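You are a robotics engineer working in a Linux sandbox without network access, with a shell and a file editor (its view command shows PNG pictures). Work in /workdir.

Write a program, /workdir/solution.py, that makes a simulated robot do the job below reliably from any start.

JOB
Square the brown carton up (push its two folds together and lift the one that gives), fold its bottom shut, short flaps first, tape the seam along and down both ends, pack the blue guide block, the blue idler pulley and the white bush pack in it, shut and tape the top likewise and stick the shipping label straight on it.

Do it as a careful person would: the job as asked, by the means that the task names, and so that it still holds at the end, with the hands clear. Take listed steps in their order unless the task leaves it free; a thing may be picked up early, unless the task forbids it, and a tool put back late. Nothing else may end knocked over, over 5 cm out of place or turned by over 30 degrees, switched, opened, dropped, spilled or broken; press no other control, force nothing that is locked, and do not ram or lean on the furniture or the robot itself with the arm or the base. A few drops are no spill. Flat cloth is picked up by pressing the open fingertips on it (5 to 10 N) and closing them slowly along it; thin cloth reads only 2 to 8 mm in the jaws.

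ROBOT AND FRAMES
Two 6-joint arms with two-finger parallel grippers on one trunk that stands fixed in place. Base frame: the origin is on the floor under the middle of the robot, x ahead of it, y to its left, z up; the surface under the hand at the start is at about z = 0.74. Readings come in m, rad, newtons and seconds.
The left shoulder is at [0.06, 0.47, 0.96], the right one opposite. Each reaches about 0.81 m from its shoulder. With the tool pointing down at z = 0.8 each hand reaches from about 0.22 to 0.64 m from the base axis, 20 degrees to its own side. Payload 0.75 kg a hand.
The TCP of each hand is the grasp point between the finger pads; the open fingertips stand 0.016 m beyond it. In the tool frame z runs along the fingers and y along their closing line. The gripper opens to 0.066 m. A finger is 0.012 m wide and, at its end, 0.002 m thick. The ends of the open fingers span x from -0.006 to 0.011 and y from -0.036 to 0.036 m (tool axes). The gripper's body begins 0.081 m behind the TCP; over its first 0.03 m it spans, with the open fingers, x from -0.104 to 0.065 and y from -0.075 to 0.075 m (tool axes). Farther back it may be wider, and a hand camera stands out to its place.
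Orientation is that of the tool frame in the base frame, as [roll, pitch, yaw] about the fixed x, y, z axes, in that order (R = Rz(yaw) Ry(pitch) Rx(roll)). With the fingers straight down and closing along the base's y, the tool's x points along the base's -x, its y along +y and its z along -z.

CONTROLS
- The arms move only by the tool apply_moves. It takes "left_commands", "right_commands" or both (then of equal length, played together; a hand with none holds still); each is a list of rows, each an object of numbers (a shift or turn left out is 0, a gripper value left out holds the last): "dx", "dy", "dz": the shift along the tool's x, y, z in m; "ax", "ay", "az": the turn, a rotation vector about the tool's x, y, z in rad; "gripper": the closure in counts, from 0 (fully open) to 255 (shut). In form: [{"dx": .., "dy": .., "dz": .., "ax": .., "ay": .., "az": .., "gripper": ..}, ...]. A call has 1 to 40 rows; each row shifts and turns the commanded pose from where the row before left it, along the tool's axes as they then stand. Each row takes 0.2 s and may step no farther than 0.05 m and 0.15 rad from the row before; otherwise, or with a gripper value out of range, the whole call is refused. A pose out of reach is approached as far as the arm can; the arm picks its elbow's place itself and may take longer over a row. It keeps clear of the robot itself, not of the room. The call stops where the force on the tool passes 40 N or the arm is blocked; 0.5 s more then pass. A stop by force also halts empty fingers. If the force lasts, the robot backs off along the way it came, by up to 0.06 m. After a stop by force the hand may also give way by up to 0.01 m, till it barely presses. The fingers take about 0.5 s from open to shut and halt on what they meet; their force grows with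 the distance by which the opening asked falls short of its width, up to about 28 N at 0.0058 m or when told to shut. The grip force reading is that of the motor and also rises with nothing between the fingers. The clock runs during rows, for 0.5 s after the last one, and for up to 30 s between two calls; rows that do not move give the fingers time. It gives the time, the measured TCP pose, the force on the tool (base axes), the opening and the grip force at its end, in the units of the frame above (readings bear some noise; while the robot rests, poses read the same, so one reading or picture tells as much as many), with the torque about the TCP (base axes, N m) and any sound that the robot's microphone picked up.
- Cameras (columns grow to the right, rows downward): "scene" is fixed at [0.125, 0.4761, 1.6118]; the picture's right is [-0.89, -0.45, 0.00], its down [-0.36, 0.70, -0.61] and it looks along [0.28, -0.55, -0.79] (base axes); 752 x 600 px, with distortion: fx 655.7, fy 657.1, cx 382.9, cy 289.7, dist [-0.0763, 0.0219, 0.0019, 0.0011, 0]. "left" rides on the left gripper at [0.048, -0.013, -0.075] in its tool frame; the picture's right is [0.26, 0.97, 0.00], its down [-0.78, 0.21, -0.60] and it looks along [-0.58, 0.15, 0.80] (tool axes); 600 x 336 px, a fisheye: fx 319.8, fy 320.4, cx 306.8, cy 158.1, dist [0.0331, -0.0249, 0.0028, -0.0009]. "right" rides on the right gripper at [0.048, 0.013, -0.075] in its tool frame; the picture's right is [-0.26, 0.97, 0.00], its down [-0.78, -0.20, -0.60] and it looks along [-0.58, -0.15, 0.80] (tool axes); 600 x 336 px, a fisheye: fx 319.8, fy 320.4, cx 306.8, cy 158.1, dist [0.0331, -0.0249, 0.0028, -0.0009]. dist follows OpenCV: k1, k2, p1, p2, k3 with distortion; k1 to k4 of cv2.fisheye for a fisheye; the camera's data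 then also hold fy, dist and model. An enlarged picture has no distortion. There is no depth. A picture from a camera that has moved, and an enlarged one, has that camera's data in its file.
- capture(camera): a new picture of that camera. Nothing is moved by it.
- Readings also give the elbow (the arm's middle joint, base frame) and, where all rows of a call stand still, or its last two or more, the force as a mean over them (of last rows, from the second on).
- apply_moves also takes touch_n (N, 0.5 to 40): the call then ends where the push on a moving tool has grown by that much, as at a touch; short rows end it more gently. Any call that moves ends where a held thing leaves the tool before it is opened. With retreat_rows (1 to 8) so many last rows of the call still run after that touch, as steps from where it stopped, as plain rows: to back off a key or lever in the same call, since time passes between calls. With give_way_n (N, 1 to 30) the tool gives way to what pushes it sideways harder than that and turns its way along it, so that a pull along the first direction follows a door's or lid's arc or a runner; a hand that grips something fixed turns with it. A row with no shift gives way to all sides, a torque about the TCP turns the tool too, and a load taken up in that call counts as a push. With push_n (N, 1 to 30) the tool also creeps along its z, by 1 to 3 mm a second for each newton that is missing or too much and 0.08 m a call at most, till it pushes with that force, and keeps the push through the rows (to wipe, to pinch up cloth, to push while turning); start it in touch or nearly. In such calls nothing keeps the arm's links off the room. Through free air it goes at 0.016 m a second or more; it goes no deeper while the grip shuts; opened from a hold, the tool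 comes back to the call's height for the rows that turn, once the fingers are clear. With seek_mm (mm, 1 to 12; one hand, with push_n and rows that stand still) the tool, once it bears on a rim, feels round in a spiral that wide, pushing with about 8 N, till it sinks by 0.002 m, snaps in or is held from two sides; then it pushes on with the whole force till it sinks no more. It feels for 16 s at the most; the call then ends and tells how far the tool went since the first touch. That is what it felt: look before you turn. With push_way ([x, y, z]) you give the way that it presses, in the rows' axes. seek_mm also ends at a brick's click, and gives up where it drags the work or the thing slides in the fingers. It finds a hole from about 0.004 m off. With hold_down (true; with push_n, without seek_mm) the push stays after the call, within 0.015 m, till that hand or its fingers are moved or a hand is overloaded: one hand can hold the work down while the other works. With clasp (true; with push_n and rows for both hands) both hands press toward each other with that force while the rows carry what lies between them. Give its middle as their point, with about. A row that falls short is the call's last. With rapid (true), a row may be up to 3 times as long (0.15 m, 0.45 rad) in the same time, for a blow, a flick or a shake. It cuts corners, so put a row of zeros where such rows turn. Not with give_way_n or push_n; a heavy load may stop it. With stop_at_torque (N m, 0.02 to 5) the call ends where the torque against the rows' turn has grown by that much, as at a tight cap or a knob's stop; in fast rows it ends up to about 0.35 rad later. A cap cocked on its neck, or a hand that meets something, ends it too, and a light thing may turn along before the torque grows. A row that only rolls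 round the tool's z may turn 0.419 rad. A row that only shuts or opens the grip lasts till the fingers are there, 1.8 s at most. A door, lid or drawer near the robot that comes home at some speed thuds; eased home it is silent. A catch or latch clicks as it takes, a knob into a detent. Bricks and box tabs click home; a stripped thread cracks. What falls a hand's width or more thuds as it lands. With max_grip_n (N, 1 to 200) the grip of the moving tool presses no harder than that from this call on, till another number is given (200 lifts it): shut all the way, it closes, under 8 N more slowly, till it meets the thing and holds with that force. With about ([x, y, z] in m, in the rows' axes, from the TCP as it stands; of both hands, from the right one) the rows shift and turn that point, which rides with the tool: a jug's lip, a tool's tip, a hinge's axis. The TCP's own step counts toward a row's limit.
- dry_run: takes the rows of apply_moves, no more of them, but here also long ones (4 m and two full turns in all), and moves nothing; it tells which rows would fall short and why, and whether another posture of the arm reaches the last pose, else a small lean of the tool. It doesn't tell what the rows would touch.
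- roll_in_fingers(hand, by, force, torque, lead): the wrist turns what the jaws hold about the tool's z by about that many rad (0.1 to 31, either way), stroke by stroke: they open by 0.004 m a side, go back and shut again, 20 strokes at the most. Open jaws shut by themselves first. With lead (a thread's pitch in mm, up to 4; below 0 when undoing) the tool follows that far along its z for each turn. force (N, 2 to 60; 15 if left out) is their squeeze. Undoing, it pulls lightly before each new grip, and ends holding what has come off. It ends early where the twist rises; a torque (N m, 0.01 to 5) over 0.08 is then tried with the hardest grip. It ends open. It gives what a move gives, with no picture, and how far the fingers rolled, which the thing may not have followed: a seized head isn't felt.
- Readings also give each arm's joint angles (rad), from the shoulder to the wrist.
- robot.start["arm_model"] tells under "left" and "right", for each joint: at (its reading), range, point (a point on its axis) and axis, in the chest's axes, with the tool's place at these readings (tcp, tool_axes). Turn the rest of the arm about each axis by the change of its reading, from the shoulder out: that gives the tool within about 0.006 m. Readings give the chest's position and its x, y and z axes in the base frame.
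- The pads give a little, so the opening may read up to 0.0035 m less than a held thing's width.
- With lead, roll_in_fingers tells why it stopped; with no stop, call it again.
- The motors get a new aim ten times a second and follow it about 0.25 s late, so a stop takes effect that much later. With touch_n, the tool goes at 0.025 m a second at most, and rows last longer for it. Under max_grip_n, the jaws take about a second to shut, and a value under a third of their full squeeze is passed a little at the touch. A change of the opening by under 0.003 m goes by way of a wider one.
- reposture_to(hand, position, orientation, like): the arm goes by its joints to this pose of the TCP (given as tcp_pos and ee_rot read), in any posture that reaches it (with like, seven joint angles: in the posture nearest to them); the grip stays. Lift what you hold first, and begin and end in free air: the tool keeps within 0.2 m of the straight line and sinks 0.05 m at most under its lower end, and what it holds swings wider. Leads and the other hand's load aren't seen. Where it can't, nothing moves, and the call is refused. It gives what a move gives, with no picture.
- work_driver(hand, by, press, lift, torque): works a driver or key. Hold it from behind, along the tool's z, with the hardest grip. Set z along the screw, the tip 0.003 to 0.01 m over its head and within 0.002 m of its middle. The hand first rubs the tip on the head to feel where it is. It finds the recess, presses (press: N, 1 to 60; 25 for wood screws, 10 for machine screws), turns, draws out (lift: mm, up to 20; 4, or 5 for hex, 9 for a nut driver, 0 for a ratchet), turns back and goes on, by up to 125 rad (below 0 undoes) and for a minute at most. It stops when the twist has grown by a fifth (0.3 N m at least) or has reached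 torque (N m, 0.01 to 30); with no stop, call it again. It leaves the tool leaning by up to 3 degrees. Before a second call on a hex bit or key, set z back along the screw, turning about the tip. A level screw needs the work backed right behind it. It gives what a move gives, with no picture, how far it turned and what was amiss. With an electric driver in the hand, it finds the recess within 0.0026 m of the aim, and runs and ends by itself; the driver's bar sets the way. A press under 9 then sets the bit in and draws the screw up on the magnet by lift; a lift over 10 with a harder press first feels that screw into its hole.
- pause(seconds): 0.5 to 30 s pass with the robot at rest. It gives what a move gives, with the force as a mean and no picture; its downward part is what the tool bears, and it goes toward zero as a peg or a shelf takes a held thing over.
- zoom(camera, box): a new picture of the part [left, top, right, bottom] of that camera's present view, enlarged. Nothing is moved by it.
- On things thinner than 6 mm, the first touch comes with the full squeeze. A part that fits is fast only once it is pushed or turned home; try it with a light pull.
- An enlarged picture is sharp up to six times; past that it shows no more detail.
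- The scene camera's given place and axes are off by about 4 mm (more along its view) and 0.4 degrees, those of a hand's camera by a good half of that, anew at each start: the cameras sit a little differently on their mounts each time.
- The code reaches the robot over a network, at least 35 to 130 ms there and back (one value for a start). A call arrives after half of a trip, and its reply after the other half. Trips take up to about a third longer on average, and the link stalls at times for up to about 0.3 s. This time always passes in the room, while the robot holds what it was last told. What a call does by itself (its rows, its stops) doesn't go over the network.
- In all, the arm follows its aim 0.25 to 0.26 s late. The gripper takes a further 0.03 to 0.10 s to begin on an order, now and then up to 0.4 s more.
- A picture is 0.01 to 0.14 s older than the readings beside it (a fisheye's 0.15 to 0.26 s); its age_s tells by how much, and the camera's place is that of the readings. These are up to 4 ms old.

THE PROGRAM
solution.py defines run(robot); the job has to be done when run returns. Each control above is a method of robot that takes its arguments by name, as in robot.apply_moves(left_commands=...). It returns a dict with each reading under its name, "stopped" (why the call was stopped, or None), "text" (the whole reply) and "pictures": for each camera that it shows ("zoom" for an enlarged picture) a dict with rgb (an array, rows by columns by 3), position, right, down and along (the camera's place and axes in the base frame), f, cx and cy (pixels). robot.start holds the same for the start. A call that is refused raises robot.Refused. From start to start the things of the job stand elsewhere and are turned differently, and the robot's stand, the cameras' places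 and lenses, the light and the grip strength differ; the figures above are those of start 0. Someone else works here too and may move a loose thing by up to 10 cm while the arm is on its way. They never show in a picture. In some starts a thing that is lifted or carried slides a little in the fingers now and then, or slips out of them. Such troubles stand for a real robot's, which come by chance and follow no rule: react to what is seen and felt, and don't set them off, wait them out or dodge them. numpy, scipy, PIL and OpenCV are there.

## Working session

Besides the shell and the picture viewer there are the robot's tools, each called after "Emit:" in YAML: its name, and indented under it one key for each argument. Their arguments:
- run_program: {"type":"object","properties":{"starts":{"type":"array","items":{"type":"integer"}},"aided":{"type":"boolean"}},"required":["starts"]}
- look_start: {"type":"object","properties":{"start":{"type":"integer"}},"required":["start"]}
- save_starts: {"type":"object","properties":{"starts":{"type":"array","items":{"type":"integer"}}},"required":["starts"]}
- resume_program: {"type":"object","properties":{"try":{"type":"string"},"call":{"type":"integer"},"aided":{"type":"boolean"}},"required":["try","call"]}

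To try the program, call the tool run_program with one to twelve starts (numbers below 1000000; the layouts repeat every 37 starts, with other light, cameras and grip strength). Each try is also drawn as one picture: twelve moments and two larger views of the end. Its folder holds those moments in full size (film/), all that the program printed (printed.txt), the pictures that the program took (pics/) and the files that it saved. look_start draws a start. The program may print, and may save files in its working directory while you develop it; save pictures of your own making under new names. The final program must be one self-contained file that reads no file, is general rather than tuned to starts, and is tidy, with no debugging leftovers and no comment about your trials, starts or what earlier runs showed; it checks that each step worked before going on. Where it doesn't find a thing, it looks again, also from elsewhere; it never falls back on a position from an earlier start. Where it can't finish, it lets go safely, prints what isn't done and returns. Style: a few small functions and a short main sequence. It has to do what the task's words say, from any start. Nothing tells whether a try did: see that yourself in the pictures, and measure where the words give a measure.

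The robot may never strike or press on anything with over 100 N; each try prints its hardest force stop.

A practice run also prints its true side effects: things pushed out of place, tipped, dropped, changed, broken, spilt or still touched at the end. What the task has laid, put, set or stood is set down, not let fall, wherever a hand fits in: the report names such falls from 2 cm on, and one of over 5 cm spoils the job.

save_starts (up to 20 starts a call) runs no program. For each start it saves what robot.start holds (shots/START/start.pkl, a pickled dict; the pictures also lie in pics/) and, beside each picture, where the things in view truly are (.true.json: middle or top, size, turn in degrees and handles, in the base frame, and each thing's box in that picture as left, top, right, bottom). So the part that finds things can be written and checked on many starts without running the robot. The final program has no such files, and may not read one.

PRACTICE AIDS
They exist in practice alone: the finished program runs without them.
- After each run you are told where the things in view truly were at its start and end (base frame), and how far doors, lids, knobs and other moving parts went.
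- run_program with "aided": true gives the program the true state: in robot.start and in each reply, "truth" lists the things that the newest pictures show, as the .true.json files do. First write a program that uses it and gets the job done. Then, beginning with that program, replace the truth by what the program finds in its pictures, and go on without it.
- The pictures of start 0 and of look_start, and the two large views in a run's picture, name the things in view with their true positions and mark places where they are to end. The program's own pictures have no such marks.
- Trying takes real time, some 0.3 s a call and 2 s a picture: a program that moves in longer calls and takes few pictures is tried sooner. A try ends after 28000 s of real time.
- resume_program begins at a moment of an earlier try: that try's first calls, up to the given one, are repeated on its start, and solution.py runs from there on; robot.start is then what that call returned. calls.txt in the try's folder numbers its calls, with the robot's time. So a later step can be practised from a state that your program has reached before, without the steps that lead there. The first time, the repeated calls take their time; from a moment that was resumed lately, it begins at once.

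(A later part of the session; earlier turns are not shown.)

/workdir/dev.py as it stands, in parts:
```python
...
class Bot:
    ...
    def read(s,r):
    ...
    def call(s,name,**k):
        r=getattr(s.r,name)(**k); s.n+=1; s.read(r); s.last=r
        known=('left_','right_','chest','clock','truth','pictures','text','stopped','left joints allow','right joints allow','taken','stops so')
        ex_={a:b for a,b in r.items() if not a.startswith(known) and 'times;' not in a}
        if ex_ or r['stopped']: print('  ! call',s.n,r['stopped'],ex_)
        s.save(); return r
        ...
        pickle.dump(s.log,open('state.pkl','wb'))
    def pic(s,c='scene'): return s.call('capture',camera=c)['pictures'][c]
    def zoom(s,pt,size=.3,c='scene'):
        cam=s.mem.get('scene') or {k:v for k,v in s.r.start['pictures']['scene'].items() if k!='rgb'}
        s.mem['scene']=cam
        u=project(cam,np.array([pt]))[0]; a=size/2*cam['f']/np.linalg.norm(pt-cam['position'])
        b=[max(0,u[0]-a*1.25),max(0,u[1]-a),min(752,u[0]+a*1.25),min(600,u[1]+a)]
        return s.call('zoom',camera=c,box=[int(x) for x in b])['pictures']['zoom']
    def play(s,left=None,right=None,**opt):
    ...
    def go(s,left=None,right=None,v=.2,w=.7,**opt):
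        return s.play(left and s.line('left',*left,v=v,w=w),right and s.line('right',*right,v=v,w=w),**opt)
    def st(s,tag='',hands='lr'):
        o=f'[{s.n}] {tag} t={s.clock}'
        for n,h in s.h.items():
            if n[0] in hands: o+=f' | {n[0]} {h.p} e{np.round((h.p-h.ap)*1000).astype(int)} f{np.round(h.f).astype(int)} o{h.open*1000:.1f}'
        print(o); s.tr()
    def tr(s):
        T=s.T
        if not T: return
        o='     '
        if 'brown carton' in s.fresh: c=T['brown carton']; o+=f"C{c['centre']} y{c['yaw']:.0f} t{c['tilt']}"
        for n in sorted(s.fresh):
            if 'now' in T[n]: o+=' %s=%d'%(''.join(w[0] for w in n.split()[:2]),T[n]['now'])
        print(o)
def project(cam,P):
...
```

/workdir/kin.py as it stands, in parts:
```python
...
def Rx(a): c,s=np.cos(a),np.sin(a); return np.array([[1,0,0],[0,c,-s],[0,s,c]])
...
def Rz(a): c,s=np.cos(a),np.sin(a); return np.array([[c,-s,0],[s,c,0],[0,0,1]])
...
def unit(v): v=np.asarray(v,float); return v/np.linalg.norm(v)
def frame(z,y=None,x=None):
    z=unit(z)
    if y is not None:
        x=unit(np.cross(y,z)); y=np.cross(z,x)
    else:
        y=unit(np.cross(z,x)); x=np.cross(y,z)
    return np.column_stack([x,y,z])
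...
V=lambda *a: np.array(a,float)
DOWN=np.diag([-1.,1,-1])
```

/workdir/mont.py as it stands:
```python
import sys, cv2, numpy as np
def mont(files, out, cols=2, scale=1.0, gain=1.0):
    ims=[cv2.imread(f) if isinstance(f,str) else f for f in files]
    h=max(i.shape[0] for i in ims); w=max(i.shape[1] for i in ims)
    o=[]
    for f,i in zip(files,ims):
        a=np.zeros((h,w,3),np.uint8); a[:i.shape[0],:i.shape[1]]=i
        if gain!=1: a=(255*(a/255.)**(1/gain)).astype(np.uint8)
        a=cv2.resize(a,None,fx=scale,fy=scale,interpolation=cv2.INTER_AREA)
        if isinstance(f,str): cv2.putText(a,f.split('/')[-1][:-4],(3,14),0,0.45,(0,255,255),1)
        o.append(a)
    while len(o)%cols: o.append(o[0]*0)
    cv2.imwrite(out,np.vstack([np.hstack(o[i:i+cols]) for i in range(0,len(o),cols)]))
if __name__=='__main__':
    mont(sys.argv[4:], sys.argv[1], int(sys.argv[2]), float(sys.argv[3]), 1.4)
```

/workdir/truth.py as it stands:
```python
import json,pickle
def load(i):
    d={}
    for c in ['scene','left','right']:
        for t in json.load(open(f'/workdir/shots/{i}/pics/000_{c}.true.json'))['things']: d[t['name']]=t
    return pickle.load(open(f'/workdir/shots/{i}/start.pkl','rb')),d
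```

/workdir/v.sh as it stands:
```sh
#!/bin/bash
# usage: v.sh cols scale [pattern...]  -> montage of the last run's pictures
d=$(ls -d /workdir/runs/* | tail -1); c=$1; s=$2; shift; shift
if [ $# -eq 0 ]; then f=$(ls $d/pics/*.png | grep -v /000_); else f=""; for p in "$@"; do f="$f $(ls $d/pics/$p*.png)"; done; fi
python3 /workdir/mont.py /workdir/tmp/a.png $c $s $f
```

View /workdir/tmp/a.png

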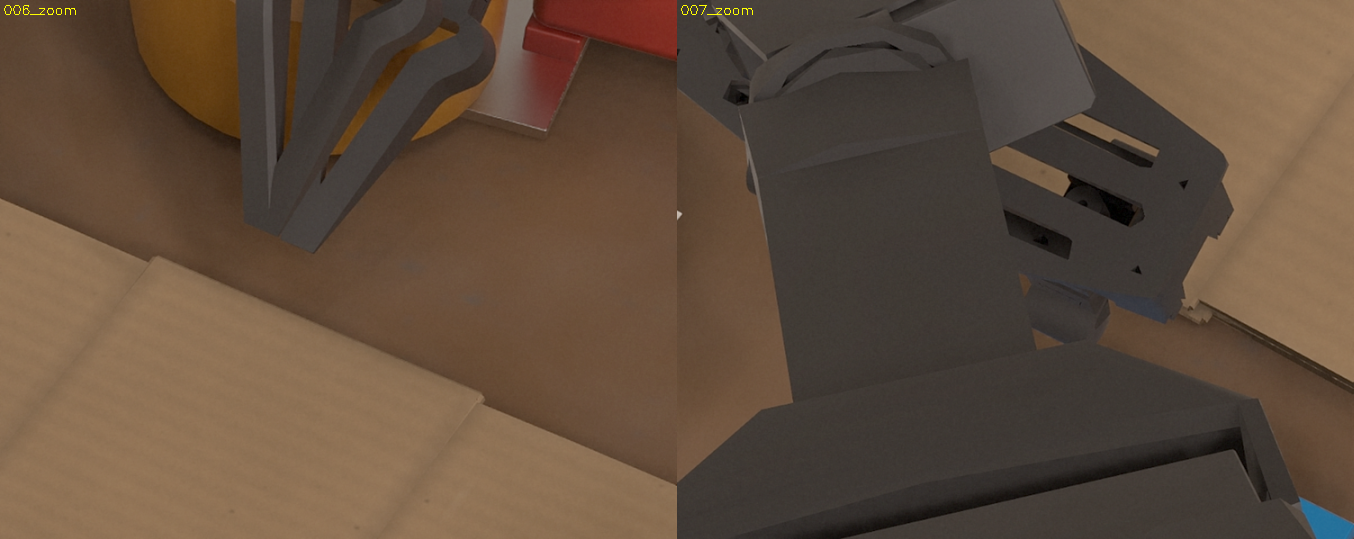

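```bash
cd /workdir; ls runs/006*/pics/*.png | xargs -n1 basename | tr '\n' ' '; python3 - <<'EOF'
import re
s=open('dev.py').read()
s=s.replace("def pic(s,c='scene'): return s.call('capture',camera=c)['pictures'][c]","""def keep(s,p,c):
        os.makedirs('my',exist_ok=True); cv2.imwrite(f'my/{s.n:03d}_{c}.png',p['rgb'][:,:,::-1])
        pickle.dump({'cam':{k:v for k,v in p.items() if k!='rgb'},'T':{k:s.T[k] for k in getattr(s,'fresh',[])},'meas':s.log[s.n]['meas']},open(f'my/{s.n:03d}_{c}.pkl','wb')); return p
    def pic(s,c='scene'): return s.keep(s.call('capture',camera=c)['pictures'][c],c)""")
s=s.replace("return s.call('zoom',camera=c,box=[int(x) for x in b])['pictures']['zoom']","return s.keep(s.call('zoom',camera=c,box=[int(x) for x in b])['pictures']['zoom'],'zoom')")
open('dev.py','w').write(s)
EOF
sed -i 's#/pics/#/my/#g' v.sh
cat > solution.py <<'EOF'
import sys; sys.path.insert(0,'/workdir')
from dev import *
def run(robot):
    b=Bot(robot)
    c=robot.start['pictures']['scene']['position']
    P=V(.35,-.15,.97); v=unit(c-P)
    z=unit(np.cross(v,V(0,0,1)))
    if z[0]<0: z=-z
    z=unit(z+0.5*np.cross(z,v)*(-1 if np.cross(z,v)[2]>0 else 1))
    print(v,z)
    b.go(left=[((.2,.65,1.0),DOWN)])
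    for R,g in ((frame(z,x=-v),.066),(frame(z,x=-v),0.),(frame(z,y=v),.066),(frame(z,x=v),.066)):
        b.go(right=[(P+z*.08,R,g),(None,)]); b.st('', 'r')
        b.zoom(P,.26)
        b.zoom(P+z*.05,.12)
        b.pic('right')
EOF
```

```text
000_left.png 000_right.png 000_scene.png 002_scene.png 006_zoom.png 007_zoom.png 008_scene.png 010_zoom.png 011_scene.png 015_scene.png 018_scene.png 021_scene.png 
```

Emit:
run_program:
  starts: [14]
  aided: true

```text
start 14: the program ran to its end; ended at 12 s after 17 calls; force stops 0; side effects: none; picture: runs/007_start14/film.png
truly, at the start (base frame, m): brown carton middle [0.42, -0.065, 0.742], turned -90.0 degrees; blue guide block middle [0.345, 0.125, 0.754], turned -87.0 degrees; brown carton inside top [0.375, -0.065, 0.828], turned -90.0 degrees; blue idler pulley middle [0.286, 0.278, 0.753], turned -169.0 degrees; white bush pack middle [0.446, 0.267, 0.755], turned -21.0 degrees; shipping label middle [0.535, 0.17, 0.815], turned -90.0 degrees; brown carton left bottom flap middle [0.33, -0.03, 0.749], turned to 0.0 degrees (shut 90.0, open 0.0); brown carton front bottom flap middle [0.326, -0.065, 0.742], turned to 0.0 degrees (shut 90.0, open 0.0); brown carton left wall middle [0.42, -0.03, 0.749], turned to 2.0 degrees (shut 90.0, open 0.0); brown carton back bottom flap middle [0.326, -0.235, 0.752], turned to 0.0 degrees (shut 90.0, open 0.0); label feeder middle [0.561, 0.17, 0.777], turned -90.0 degrees; brown carton back wall middle [0.42, -0.235, 0.752], turned to 178.0 degrees (shut 90.0, open 0.0); brown carton left top flap middle [0.51, -0.03, 0.749], turned to 0.0 degrees (shut 90.0, open 0.0); brown carton front top flap middle [0.514, -0.065, 0.742], turned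 to 0.0 degrees (shut 90.0, open 0.0); brown carton back top flap middle [0.514, -0.235, 0.752], turned to 0.0 degrees (shut 90.0, open 0.0)
truly, at the end (base frame, m): brown carton middle [0.42, -0.065, 0.742], turned -90.0 degrees; blue guide block middle [0.345, 0.125, 0.754], turned -87.0 degrees; brown carton inside top [0.375, -0.065, 0.828], turned -90.0 degrees; blue idler pulley middle [0.286, 0.278, 0.753], turned -169.0 degrees; white bush pack middle [0.446, 0.267, 0.755], turned -21.0 degrees; shipping label middle [0.535, 0.17, 0.815], turned -90.0 degrees; brown carton left wall middle [0.42, -0.03, 0.749], turned to 2.0 degrees (shut 90.0, open 0.0); brown carton left bottom flap middle [0.33, -0.03, 0.749], turned to 0.0 degrees (shut 90.0, open 0.0); brown carton front bottom flap middle [0.326, -0.065, 0.742], turned to 0.0 degrees (shut 90.0, open 0.0); brown carton left top flap middle [0.51, -0.03, 0.749], turned to 0.0 degrees (shut 90.0, open 0.0); brown carton front top flap middle [0.514, -0.065, 0.742], turned to 0.0 degrees (shut 90.0, open 0.0); brown carton back wall middle [0.42, -0.235, 0.752], turned to 178.0 degrees (shut 90.0, open 0.0); brown carton back bottom flap middle [0.326, -0.235, 0.752], turned to 0.0 degrees (shut 90.0, open 0.0); brown carton back top flap middle [0.514, -0.235, 0.752], turned to 0.0 degrees (shut 90.0, open 0.0); label feeder middle [0.561, 0.17, 0.777], turned -90.0 degrees; red tape gun middle [0.434, -0.486, 0.769], turned 10.0 degrees
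truly, parts that move: brown carton left bottom flap turns from 90 (shut) to 0 (open) degrees: 0 at the start, 0 to 0 on the way, 0 at the end; brown carton front bottom flap turns from 90 (shut) to 0 (open) degrees: 0 at the start, 0 to 0 on the way, 0 at the end; brown carton left wall turns from 90 (shut) to 0 (open) degrees: 2 at the start, 2 to 2 on the way, 2 at the end; brown carton back bottom flap turns from 90 (shut) to 0 (open) degrees: 0 at the start, 0 to 0 on the way, 0 at the end; brown carton back wall turns from 90 (shut) to 0 (open) degrees: 178 at the start, 178 to 178 on the way, 178 at the end; brown carton left top flap turns from 90 (shut) to 0 (open) degrees: 0 at the start, 0 to 0 on the way, 0 at the end; brown carton front top flap turns from 90 (shut) to 0 (open) degrees: 0 at the start, 0 to 0 on the way, 0 at the end; brown carton back top flap turns from 90 (shut) to 0 (open) degrees: 0 at the start, 0 to 0 on the way, 0 at the end
[-0.289  0.649  0.704] [ 0.689  0.651 -0.318]
[2]  t=6.4 | r [ 0.405 -0.095  0.951] e[0 3 6] f[0 1 1] o66.1
     C[0.42, -0.065, 0.742] y-90 t0 bb=0 bt=0 bw=178 fb=0 ft=0 lb=0 lt=0 lw=2
[6]  t=8.3 | r [ 0.405 -0.095  0.95 ] e[0 3 6] f[0 0 2] o0.0
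     C[0.42, -0.065, 0.742] y-90 t0 bb=0 bt=0 bw=178 fb=0 ft=0 lb=0 lt=0 lw=2
  ! ik right [ 0.405 -0.098  0.945] [ 0.862  0.229  0.     2.217 -2.953  0.559  3.065] 0.322 0.13
  ! call 10 None {'right hand out of reach, approached as far as the arm can': 'row 7 (row 7: joint 6 at its end (1 is at the shoulder); short by 0.001 m and 0.105 rad)'}
[10]  t=10.7 | r [ 0.406 -0.097  0.949] e[1 1 4] f[1 0 0] o66.1
     C[0.42, -0.065, 0.742] y-90 t0 bb=0 bt=0 bw=178 fb=0 ft=0 lb=0 lt=0 lw=2
  ! ik right [ 0.405 -0.098  0.945] [ 0.862  0.229  0.     2.217 -2.953  0.559  3.982] 0.322 0.91
  ! call 14 None {'right hand out of reach, approached as far as the arm can': 'row 1 (row 1: joint 6 at its end (1 is at the shoulder); short by 0.001 m and 0.105 rad)'}
[14]  t=12.0 | r [ 0.404 -0.096  0.948] e[-1  2  3] f[-2  0  1] o66.1
     C[0.42, -0.065, 0.742] y-90 t0 bb=0 bt=0 bw=178 fb=0 ft=0 lb=0 lt=0 lw=2
```

```bash
cd /workdir; cat > tmp/g.py <<'EOF'
import sys; sys.path.insert(0,'/workdir')
from dev import *
from mont import mont
outs=[]
for n,ax in ((3,1),(7,1),(11,0)):
    f=f'runs/007_start14/my/{n:03d}_zoom'; d=pickle.load(open(f+'.pkl','rb')); im=cv2.imread(f+'.png')
    p,R=d['meas']['right'][:2]; s=.0004
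    zs=np.arange(-.22,.04,s); us=np.arange(-.125,.1,s)
    U,Z=np.meshgrid(us,zs)
    P=p+U[...,None]*R[:,ax]+Z[...,None]*R[:,2]
    uv=project(d['cam'],P).astype('f4'); o=cv2.remap(im,uv[...,0],uv[...,1],1); o=(255*(o/255.)**.6).astype('u1')
    for z in range(-22,4,2):
        cv2.putText(o,str(z*10),(0,int((z/100+.22)/s)+4),0,.4,(0,255,255))
        for u in range(-12,10,2):
            cv2.circle(o,(int((u/100+.125)/s),int((z/100+.22)/s)),1,(0,255,0) if u and z else (0,0,255),-1)
            if z==2: cv2.putText(o,str(u*10),(int((u/100+.125)/s)-10,640),0,.4,(0,255,255))
    outs.append(o)
mont(outs,'tmp/a.png',3)
EOF
python3 tmp/g.py; python3 mont.py tmp/b.png 2 1 runs/007*/my/00[59]_right.png
```

```text
(no output)
```

View /workdir/tmp/a.png

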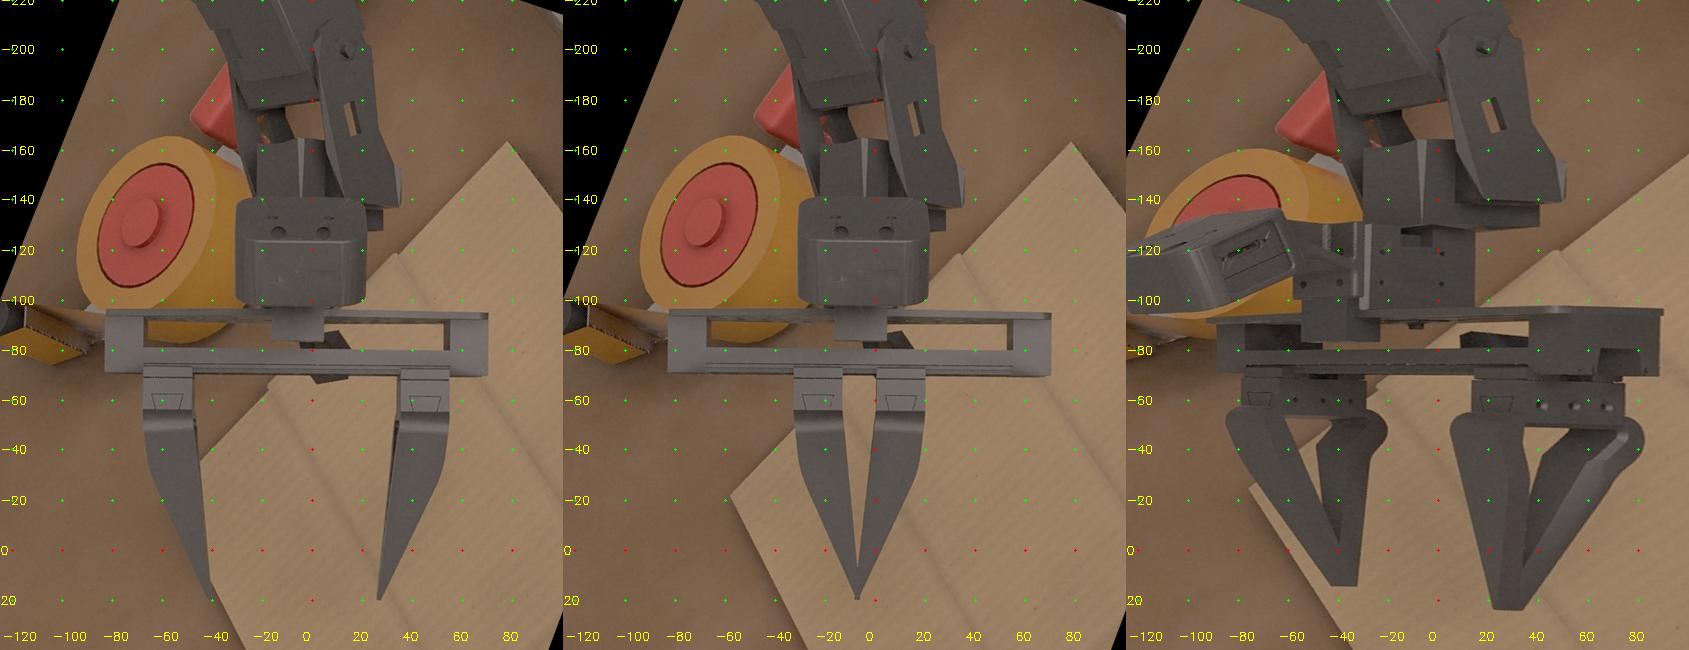

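View /workdir/tmp/b.png

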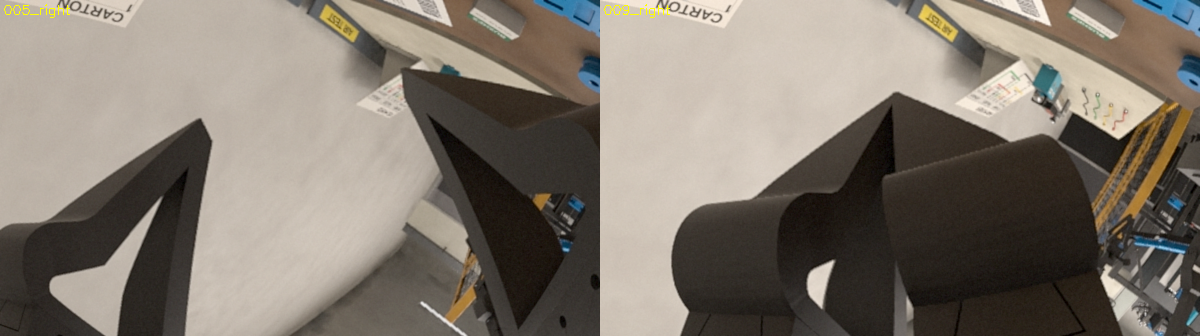

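```bash
cd /workdir; cat > tmp/g.py <<'EOF'
import sys; sys.path.insert(0,'/workdir')
from dev import *
from mont import mont
outs=[]
f='runs/004_start1/pics/003_zoom'; cam={k:np.array(v) for k,v in json.load(open(f+'.json')).items()}; im=cv2.imread(f+'.png')
def back(cam,u,z):
    d=cam['along']+cam['right']*(u[0]-cam['cx'])/cam['f']+cam['down']*(u[1]-cam['cy'])/cam['f']
    return cam['position']+d*(z-cam['position'][2])/d[2]
c=back(cam,(394,228),.793); a=back(cam,(30,440),.783); b=back(cam,(295,335),.783); yaw=np.arctan2(*(b-a)[1::-1]); print(c,yaw/D)
s=.0004
for z in (.793,.742):
    us=np.arange(-.19,.16,s); vs=np.arange(.085,-.075,-s)
    U,W=np.meshgrid(us,vs); P=np.stack([U,W,0*U],-1)@Rz(yaw).T+[c[0],c[1],z]
    uv=project(cam,P).astype('f4'); o=cv2.remap(im,uv[...,0],uv[...,1],1); o=(255*(o/255.)**.6).astype('u1')
    for v in range(-6,9,2):
        cv2.putText(o,str(v*10),(0,int((.085-v/100)/s)+4),0,.4,(0,255,255))
        for u in range(-18,16,2):
            cv2.circle(o,(int((u/100+.19)/s),int((.085-v/100)/s)),1,(0,255,0) if u and v else (255,0,0),-1)
            if v==2: cv2.putText(o,str(u*10),(int((u/100+.19)/s)-10,395),0,.4,(0,255,255))
    outs.append(o)
mont(outs,'tmp/a.png',1)
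EOF
python3 tmp/g.py
```

```text
[ 0.531 -0.502  0.793] 2.292685327436295
```

View /workdir/tmp/a.png

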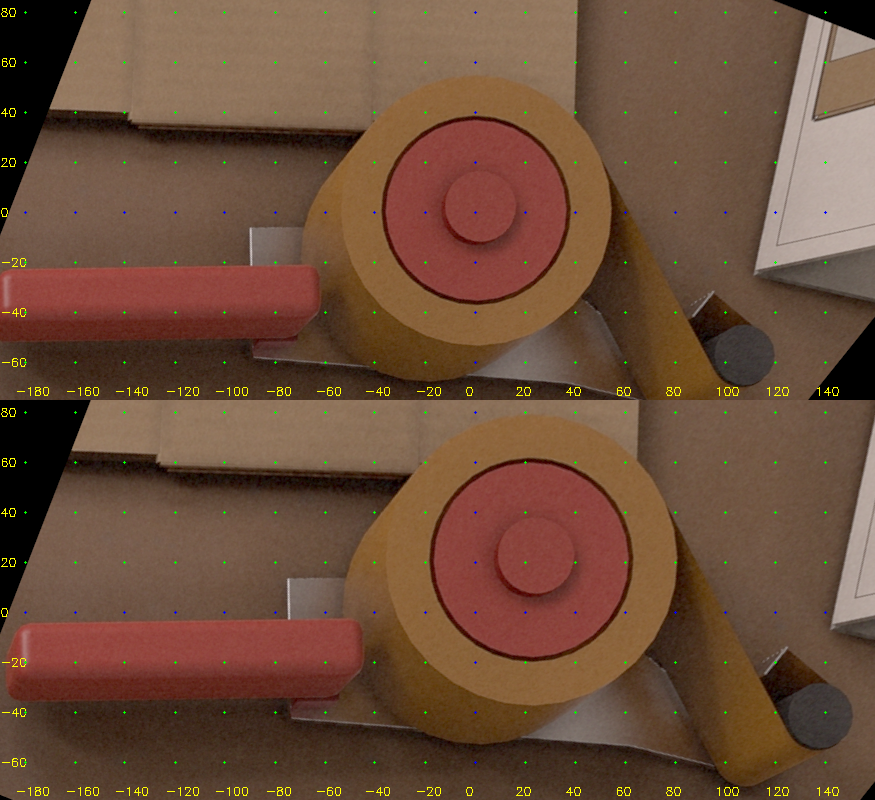

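```bash
cd /workdir
cat > solution.py <<'EOF'
import sys; sys.path.insert(0,'/workdir')
from dev import *
def run(robot):
    b=Bot(robot)
    b.go(left=[((.3,.47,1.0),DOWN)],right=[((.25,-.6,1.0),DOWN)]); b.pic(); b.st()
    x=.47; A=V(x,-.045,.743); B=V(x,-.285,.743)
    RL=frame((0.3,-.6,-1),y=(1,0,0))
    RR=lambda t: Rx(t*D)@DOWN
    C=lambda t: B+.17*V(0,-np.cos(t),np.sin(t))
    g=.05
    low=lambda t: RR(t)@V(0.0025,-g/2,.016)
    pr=V(x,-.47,.740)-low(18)
    pl=V(x,-.028,.740)-RL@V(0,0,.016)
    RL=frame((0,-.6,-1),y=(1,0,0))
    pl=V(x,-.024,.743)-RL@V(0,0,.016)
    b.go(left=[(pl+(0,0,.06),RL,.05)],right=[(pr+(0,0,.06),RR(18),g)]); b.st()
    b.go(left=[(pl,)],right=[(pr,)],v=.05); b.st()
    b.pic('left');b.pic('right'); b.pic()
    b.go(left=[(pl+(0,-.01,-.002),)],right=[(pr+(0,.026,-.002),)],v=.02); b.st()
    b.pic('right'); b.pic()
    for t in [8,15,25,35,50,65,80]:
        k=18+t*.5
        b.go(right=[(C(t*D)-low(k)+RR(k)[:,2]*.012+(0,.008,0.003),RR(k))],v=.04); b.st(t)
        if t in (25,50,80): b.pic()
EOF
```

```text
(no output)
```

Emit:
run_program:
  starts: [6]
  aided: true

```text
start 6: the program ran to its end; ended at 22 s after 20 calls; force stops 0; side effects: carton right is still touched; carton left is still touched; picture: runs/008_start6/film.png
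truly, at the start (base frame, m): brown carton middle [0.47, -0.165, 0.742], turned -90.0 degrees; blue guide block middle [0.43, 0.058, 0.754], turned 64.0 degrees; brown carton inside top [0.425, -0.165, 0.828], turned -90.0 degrees; blue idler pulley middle [0.343, 0.202, 0.753], turned 3.0 degrees; white bush pack middle [0.459, 0.184, 0.755], turned -126.0 degrees; shipping label middle [0.585, 0.07, 0.815], turned -90.0 degrees; brown carton left bottom flap middle [0.38, -0.13, 0.749], turned to 0.0 degrees (shut 90.0, open 0.0); brown carton front bottom flap middle [0.376, -0.165, 0.742], turned to 0.0 degrees (shut 90.0, open 0.0); brown carton left wall middle [0.47, -0.13, 0.749], turned to 2.0 degrees (shut 90.0, open 0.0); brown carton back bottom flap middle [0.376, -0.335, 0.752], turned to 0.0 degrees (shut 90.0, open 0.0); label feeder middle [0.611, 0.07, 0.777], turned -90.0 degrees; brown carton right bottom flap middle [0.38, -0.37, 0.745], turned to -0.0 degrees (shut 90.0, open 0.0); brown carton back wall middle [0.47, -0.335, 0.752], turned to 178.0 degrees (shut 90.0, open 0.0); brown carton left top flap middle [0.56, -0.13, 0.749], turned to 0.0 degrees (shut 90.0, open 0.0); brown carton front top flap middle [0.564, -0.165, 0.742], turned to 0.0 degrees (shut 90.0, open 0.0); brown carton right wall middle [0.47, -0.37, 0.745], turned to 2.0 degrees (shut 90.0, open 0.0)
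truly, at the end (base frame, m): brown carton middle [0.471, -0.137, 0.804], turned -90.0 degrees; blue guide block middle [0.43, 0.058, 0.754], turned 64.0 degrees; brown carton inside top [0.426, -0.092, 0.878], turned -90.0 degrees; blue idler pulley middle [0.343, 0.202, 0.753], turned 3.0 degrees; white bush pack middle [0.459, 0.184, 0.755], turned -126.0 degrees; shipping label middle [0.585, 0.07, 0.815], turned -90.0 degrees; brown carton right wall middle [0.47, -0.311, 0.914], turned to 2.0 degrees (shut 90.0, open 0.0); brown carton back wall middle [0.47, -0.277, 0.901], turned to 178.0 degrees (shut 90.0, open 0.0); brown carton right top flap middle [0.56, -0.311, 0.914], turned to -0.0 degrees (shut 90.0, open 0.0); brown carton left wall middle [0.471, -0.104, 0.792], turned to 2.0 degrees (shut 90.0, open 0.0); brown carton back top flap middle [0.564, -0.278, 0.901], turned to 0.0 degrees (shut 90.0, open 0.0); brown carton back bottom flap middle [0.376, -0.277, 0.901], turned to 0.0 degrees (shut 90.0, open 0.0); brown carton left top flap middle [0.561, -0.104, 0.792], turned to 0.0 degrees (shut 90.0, open 0.0); brown carton left bottom flap middle [0.381, -0.103, 0.792], turned to 0.0 degrees (shut 90.0, open 0.0); brown carton front top flap middle [0.564, -0.138, 0.804], turned to 0.0 degrees (shut 90.0, open 0.0); brown carton front bottom flap middle [0.377, -0.137, 0.804], turned to 0.0 degrees (shut 90.0, open 0.0)
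truly, parts that move: brown carton left bottom flap turns from 90 (shut) to 0 (open) degrees: 0 at the start, 0 to 0 on the way, 0 at the end; brown carton front bottom flap turns from 90 (shut) to 0 (open) degrees: 0 at the start, 0 to 0 on the way, 0 at the end; brown carton left wall turns from 90 (shut) to 0 (open) degrees: 2 at the start, 2 to 2 on the way, 2 at the end; brown carton back bottom flap turns from 90 (shut) to 0 (open) degrees: 0 at the start, 0 to 0 on the way, 0 at the end; brown carton right bottom flap turns from 90 (shut) to 0 (open) degrees: -0 at the start, -0 to -0 on the way, -0 at the end; brown carton back wall turns from 90 (shut) to 0 (open) degrees: 178 at the start, 178 to 178 on the way, 178 at the end; brown carton left top flap turns from 90 (shut) to 0 (open) degrees: 0 at the start, 0 to 0 on the way, 0 at the end; brown carton front top flap turns from 90 (shut) to 0 (open) degrees: 0 at the start, 0 to 0 on the way, 0 at the end
[2]  t=3.0 | l [0.3   0.469 0.998] e[ 0 -1 -2] f[3 0 0] o66.1 | r [ 0.245 -0.595  0.993] e[-5  5 -7] f[-2  1 -1] o66.1
     C[0.47, -0.165, 0.742] y-90 t0 bb=0 bw=178 rb=0 rw=2
[3]  t=6.6 | l [ 0.468 -0.015  0.818] e[-2  1  2] f[-4  4  1] o49.9 | r [ 0.468 -0.446  0.823] e[-5  6  0] f[-3  0  1] o49.9
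     C[0.47, -0.165, 0.742] y-90 t0 bb=0 bt=0 bw=178 lb=0 lt=0 lw=2 rb=0 rt=0 rw=2
[4]  t=8.4 | l [ 0.469 -0.016  0.763] e[-1  0  7] f[-7  8  7] o50.5 | r [ 0.473 -0.446  0.766] e[1 5 3] f[0 0 1] o49.9
     C[0.47, -0.165, 0.742] y-90 t0 bb=0 bt=0 bw=178 lb=0 lt=0 lw=2 rb=0 rt=0 rw=2
[8]  t=10.7 | l [ 0.478 -0.021  0.763] e[8 4 9] f[-8 11  9] o50.5 | r [ 0.474 -0.423  0.763] e[2 2 2] f[0 0 2] o50.2
     C[0.47, -0.154, 0.742] y-90 t0 bb=0 bt=0 bw=178 lb=0 lt=0 lw=2 rb=0 rt=0 rw=2
[11] 8 t=12.1 | l [ 0.478 -0.022  0.764] e[8 4 9] f[-5  6  7] o49.9 | r [ 0.47  -0.422  0.774] e[-3  2 -9] f[ 3 -2 -3] o50.2
     C[0.47, -0.151, 0.745] y-91 t1 bb=0 bt=0 bw=178 ft=0 lb=0 lt=0 lw=2 rb=0 rw=2
[12] 15 t=13.3 | l [ 0.478 -0.022  0.764] e[8 3 9] f[-4  6  6] o49.9 | r [ 0.468 -0.422  0.795] e[ -5  -2 -10] f[ 0 -2 -3] o50.5
     C[0.469, -0.152, 0.751] y-91 t4 bb=0 bt=0 bw=178 ft=0 lb=0 lt=0 lw=2 rb=0 rw=2
[13] 25 t=14.9 | l [ 0.478 -0.022  0.764] e[8 4 9] f[-4  7  7] o49.9 | r [ 0.469 -0.42   0.823] e[ -4  -8 -11] f[ 1 -3 -2] o50.5
     C[0.47, -0.151, 0.759] y-91 t8 bb=0 bt=0 bw=178 fb=0 ft=0 lb=0 lt=0 lw=2 rb=0 rw=2
[15] 35 t=16.4 | l [ 0.478 -0.022  0.763] e[8 4 9] f[-2  5  6] o49.9 | r [ 0.468 -0.402  0.851] e[ -4  -3 -11] f[ 1 -1 -2] o50.2
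     C[0.47, -0.149, 0.771] y-91 t14 bb=0 bt=0 bw=178 fb=0 ft=0 lb=0 lt=0 lw=2 rb=0
[16] 50 t=18.3 | l [ 0.478 -0.023  0.763] e[8 3 9] f[-2  4  5] o49.9 | r [ 0.468 -0.372  0.885] e[ -5  -1 -11] f[ 1 -1 -4] o50.2
     C[0.47, -0.146, 0.784] y-91 t21 bb=0 bt=0 bw=178 fb=0 ft=0 lb=0 lt=0 lw=2 rb=0
[18] 65 t=20.2 | l [ 0.478 -0.023  0.763] e[8 3 9] f[-2  4  6] o49.9 | r [ 0.469 -0.338  0.911] e[ -3  -2 -11] f[ 2  0 -3] o50.2
     C[0.47, -0.142, 0.794] y-91 t26 bb=0 bt=0 bw=178 fb=0 ft=0 lb=0 lt=0 lw=2
[19] 80 t=22.1 | l [ 0.478 -0.023  0.763] e[8 2 9] f[-2  5  6] o50.2 | r [ 0.474 -0.305  0.931] e[ 2 -8 -6] f[ 3 -3  0] o50.5
     C[0.471, -0.138, 0.804] y-90 t31 bb=0 bt=0 bw=178 fb=0 ft=0 lb=0 lt=0 lw=2
```

```bash
cd /workdir; ./v.sh 3 0.7 005 006 007 010 014 020
```

```text
(no output)
```

View /workdir/tmp/a.png

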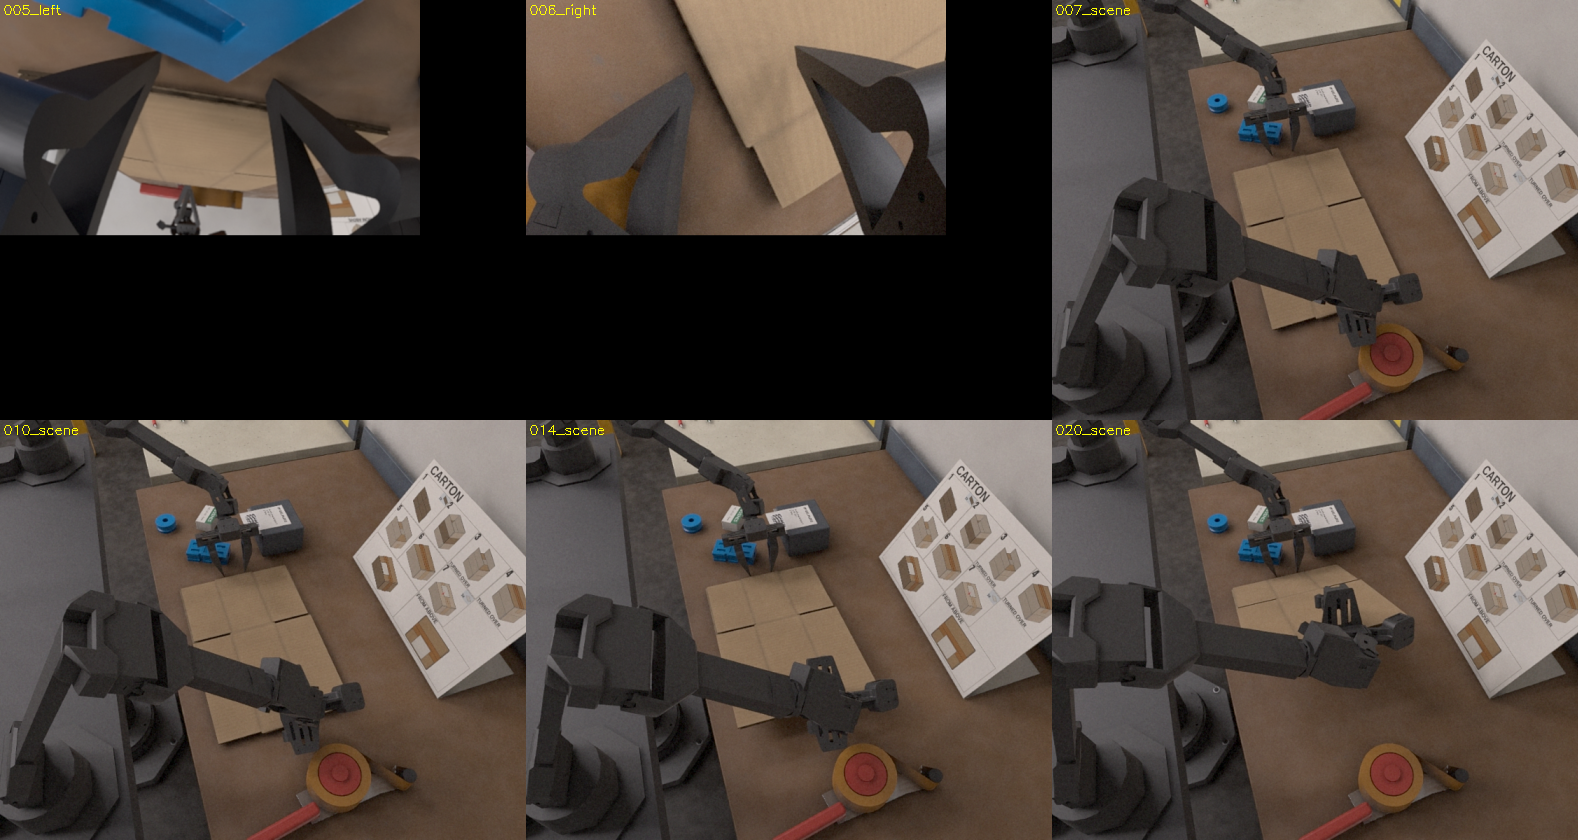

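```bash
cd /workdir; cat > solution.py <<'EOF'
import sys; sys.path.insert(0,'/workdir')
from dev import *
def run(robot):
    b=Bot(robot,('008_start6',15))
    d=unit(V(0,np.cos(14*D),-np.sin(14*D)))
    for i in range(12):
        b.go(right=[(b.Rr.ap+d*.005,)],v=.02); b.st(i)
    b.pic(); b.pic('right');b.pic('left')
EOF
```

```text
(no output)
```

Emit:
resume_program:
  try: "008_start6"
  call: 15
  aided: true

```text
start 6: the program ran to its end; ended at 29 s after 15 calls; force stops 0; side effects: carton left is still touched; carton right is still touched; picture: runs/009_start6/film.png
truly, at the start (base frame, m): brown carton middle [0.47, -0.165, 0.742], turned -90.0 degrees; blue guide block middle [0.43, 0.058, 0.754], turned 64.0 degrees; brown carton inside top [0.425, -0.165, 0.828], turned -90.0 degrees; blue idler pulley middle [0.343, 0.202, 0.753], turned 3.0 degrees; white bush pack middle [0.459, 0.184, 0.755], turned -126.0 degrees; shipping label middle [0.585, 0.07, 0.815], turned -90.0 degrees; brown carton left bottom flap middle [0.38, -0.13, 0.749], turned to 0.0 degrees (shut 90.0, open 0.0); brown carton front bottom flap middle [0.376, -0.165, 0.742], turned to 0.0 degrees (shut 90.0, open 0.0); brown carton left wall middle [0.47, -0.13, 0.749], turned to 2.0 degrees (shut 90.0, open 0.0); brown carton back bottom flap middle [0.376, -0.335, 0.752], turned to 0.0 degrees (shut 90.0, open 0.0); label feeder middle [0.611, 0.07, 0.777], turned -90.0 degrees; brown carton right bottom flap middle [0.38, -0.37, 0.745], turned to -0.0 degrees (shut 90.0, open 0.0); brown carton back wall middle [0.47, -0.335, 0.752], turned to 178.0 degrees (shut 90.0, open 0.0); brown carton left top flap middle [0.56, -0.13, 0.749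], turned to 0.0 degrees (shut 90.0, open 0.0); brown carton front top flap middle [0.564, -0.165, 0.742], turned to 0.0 degrees (shut 90.0, open 0.0); brown carton right wall middle [0.47, -0.37, 0.745], turned to 2.0 degrees (shut 90.0, open 0.0)
truly, at the end (base frame, m): brown carton middle [0.473, -0.143, 0.78], turned -91.0 degrees; blue guide block middle [0.43, 0.058, 0.754], turned 64.0 degrees; brown carton inside top [0.429, -0.115, 0.862], turned -91.0 degrees; blue idler pulley middle [0.343, 0.202, 0.753], turned 3.0 degrees; white bush pack middle [0.459, 0.184, 0.755], turned -126.0 degrees; shipping label middle [0.585, 0.07, 0.815], turned -90.0 degrees; brown carton right wall middle [0.47, -0.337, 0.848], turned to 2.0 degrees (shut 90.0, open 0.0); brown carton back wall middle [0.471, -0.301, 0.843], turned to 178.0 degrees (shut 90.0, open 0.0); brown carton left wall middle [0.474, -0.108, 0.775], turned to 2.0 degrees (shut 90.0, open 0.0); brown carton back top flap middle [0.564, -0.303, 0.843], turned to 0.0 degrees (shut 90.0, open 0.0); brown carton right bottom flap middle [0.38, -0.335, 0.848], turned to -0.0 degrees (shut 90.0, open 0.0); brown carton back bottom flap middle [0.377, -0.3, 0.843], turned to 0.0 degrees (shut 90.0, open 0.0); brown carton left top flap middle [0.564, -0.109, 0.775], turned to 0.0 degrees (shut 90.0, open 0.0); brown carton left bottom flap middle [0.384, -0.106, 0.775], turned to 0.0 degrees (shut 90.0, open 0.0); brown carton front top flap middle [0.567, -0.145, 0.78], turned to -0.0 degrees (shut 90.0, open 0.0); brown carton front bottom flap middle [0.379, -0.142, 0.78], turned to 0.0 degrees (shut 90.0, open 0.0)
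truly, parts that move: brown carton left bottom flap turns from 90 (shut) to 0 (open) degrees: 0 at the start, 0 to 0 on the way, 0 at the end; brown carton front bottom flap turns from 90 (shut) to 0 (open) degrees: 0 at the start, 0 to 0 on the way, 0 at the end; brown carton left wall turns from 90 (shut) to 0 (open) degrees: 2 at the start, 2 to 2 on the way, 2 at the end; brown carton back bottom flap turns from 90 (shut) to 0 (open) degrees: 0 at the start, 0 to 0 on the way, 0 at the end; brown carton right bottom flap turns from 90 (shut) to 0 (open) degrees: -0 at the start, -0 to -0 on the way, -0 at the end; brown carton back wall turns from 90 (shut) to 0 (open) degrees: 178 at the start, 178 to 178 on the way, 178 at the end; brown carton left top flap turns from 90 (shut) to 0 (open) degrees: 0 at the start, 0 to 0 on the way, 0 at the end; brown carton front top flap turns from 90 (shut) to 0 (open) degrees: 0 at the start, 0 to 0 on the way, -0 at the end
-0.396  0.852] e[-3 -3 -8] f[ 3 -2 -2] o50.2
     C[0.47, -0.149, 0.772] y-91 t15 bb=0 bt=0 bw=178 ft=0 lb=0 lt=0 lw=2 rb=0 rt=0 rw=2
[17] 1 t=18.4 | l [ 0.478 -0.022  0.763] e[9 3 9] f[-3  5  6] o49.9 | r [ 0.471 -0.391  0.852] e[-2 -3 -7] f[ 3 -2 -1] o50.2
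     C[0.47, -0.149, 0.773] y-91 t15 bb=0 bt=0 bw=178 ft=0 lb=0 lt=0 lw=2 rb=0 rt=0 rw=2
[18] 2 t=19.4 | l [ 0.478 -0.022  0.763] e[9 3 9] f[-1  4  6] o49.9 | r [ 0.471 -0.387  0.852] e[-1 -3 -6] f[2 0 0] o50.2
     C[0.47, -0.148, 0.775] y-91 t16 bb=0 bt=0 bw=178 ft=0 lb=0 lt=0 lw=2 rb=0 rt=0 rw=2
[19] 3 t=20.4 | l [ 0.478 -0.023  0.763] e[9 3 9] f[-2  4  6] o49.9 | r [ 0.472 -0.383  0.852] e[ 0 -4 -4] f[ 3 -2 -1] o50.2
     C[0.47, -0.148, 0.776] y-91 t16 bb=0 bt=0 bw=178 ft=0 lb=0 lt=0 lw=2 rb=0 rt=0 rw=2
[20] 4 t=21.4 | l [ 0.478 -0.022  0.763] e[8 3 9] f[-2  5  6] o49.9 | r [ 0.472 -0.377  0.852] e[ 0 -3 -3] f[ 2 -2  0] o50.2
     C[0.47, -0.148, 0.777] y-91 t17 bb=0 bt=0 bw=178 ft=0 lb=0 lt=0 lw=2 rb=0 rt=0 rw=2
[21] 5 t=22.3 | l [ 0.478 -0.023  0.763] e[8 3 9] f[-2  3  5] o49.9 | r [ 0.473 -0.371  0.852] e[ 1 -2 -2] f[ 2 -2  1] o50.2
     C[0.47, -0.148, 0.778] y-91 t18 bb=0 bt=0 bw=178 ft=0 lb=0 lt=0 lw=2 rb=0 rt=0 rw=2
[22] 6 t=23.3 | l [ 0.478 -0.023  0.763] e[8 3 9] f[-2  4  7] o49.9 | r [ 0.473 -0.367  0.851] e[ 1 -3 -2] f[ 3 -2  0] o50.2
     C[0.47, -0.148, 0.779] y-91 t18 bb=0 bt=0 bw=178 ft=0 lb=0 lt=0 lw=2 rb=0 rt=0 rw=2
[23] 7 t=24.3 | l [ 0.478 -0.023  0.763] e[8 3 9] f[-2  4  6] o49.9 | r [ 0.474 -0.361  0.851] e[ 1 -2 -1] f[ 1 -1  1] o50.2
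     C[0.47, -0.147, 0.78] y-91 t19 bb=0 bt=0 bw=178 ft=0 lb=0 lt=0 lw=2 rb=0 rt=0 rw=2
[24] 8 t=25.3 | l [ 0.478 -0.023  0.763] e[8 3 9] f[-2  3  6] o49.9 | r [ 0.475 -0.361  0.85 ] e[ 2 -7  0] f[ 2 -3  1] o50.2
     C[0.47, -0.148, 0.78] y-91 t19 bb=0 bt=0 bw=178 ft=0 lb=0 lt=0 lw=2 rb=0 rt=0 rw=2
[25] 9 t=26.4 | l [ 0.478 -0.023  0.763] e[8 3 9] f[-2  4  7] o49.9 | r [ 0.476 -0.361  0.85 ] e[  3 -12   0] f[ 0 -5  1] o50.5
     C[0.471, -0.148, 0.78] y-91 t19 bb=0 bt=0 bw=178 ft=0 lb=0 lt=0 lw=2 rb=0 rt=0 rw=2
[26] 10 t=27.4 | l [ 0.48  -0.022  0.763] e[10  4  9] f[-3  6  7] o49.9 | r [ 0.476 -0.361  0.849] e[  4 -16   1] f[ 1 -6  3] o50.5
     C[0.472, -0.147, 0.78] y-91 t19 bb=0 bt=0 bw=178 ft=0 lb=0 lt=0 lw=2 rb=0 rt=0 rw=2
[27] 11 t=28.4 | l [ 0.482 -0.02   0.764] e[12  6  9] f[-2  7  9] o49.9 | r [ 0.478 -0.359  0.849] e[  5 -19   2] f[ 1 -8  3] o50.8
     C[0.473, -0.145, 0.78] y-91 t19 bb=0 bt=0 bw=178 ft=0 lb=0 lt=0 lw=2 rb=0 rt=0 rw=2
```

```bash
cd /workdir; python3 - <<'EOF'
s=open('dev.py').read()
s=s.replace("        print(o); s.tr()","        print(o,end=''); s.tr()").replace("if not T: return\n        o='     '","if not T: return print()\n        o=' || '")
s=s.replace("if 'now' in T[n]: o+=","if 'now' in T[n] and T[n]['now'] and n not in ('back wall',): o+=")
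open('dev.py','w').write(s)
EOF
cat > solution.py <<'EOF'
import sys; sys.path.insert(0,'/workdir')
from dev import *
def run(robot):
    b=Bot(robot,('008_start6',10))
    for i in range(14):
        b.go(right=[(b.Rr.ap+(0,.008,0),)],left=[(b.L.ap+(0,-.003,0),)],v=.02); b.st(i)
        if b.T['left wall']['now']>6: break
    b.pic(); b.pic('right');b.pic('left')
EOF
```

```text
(no output)
```

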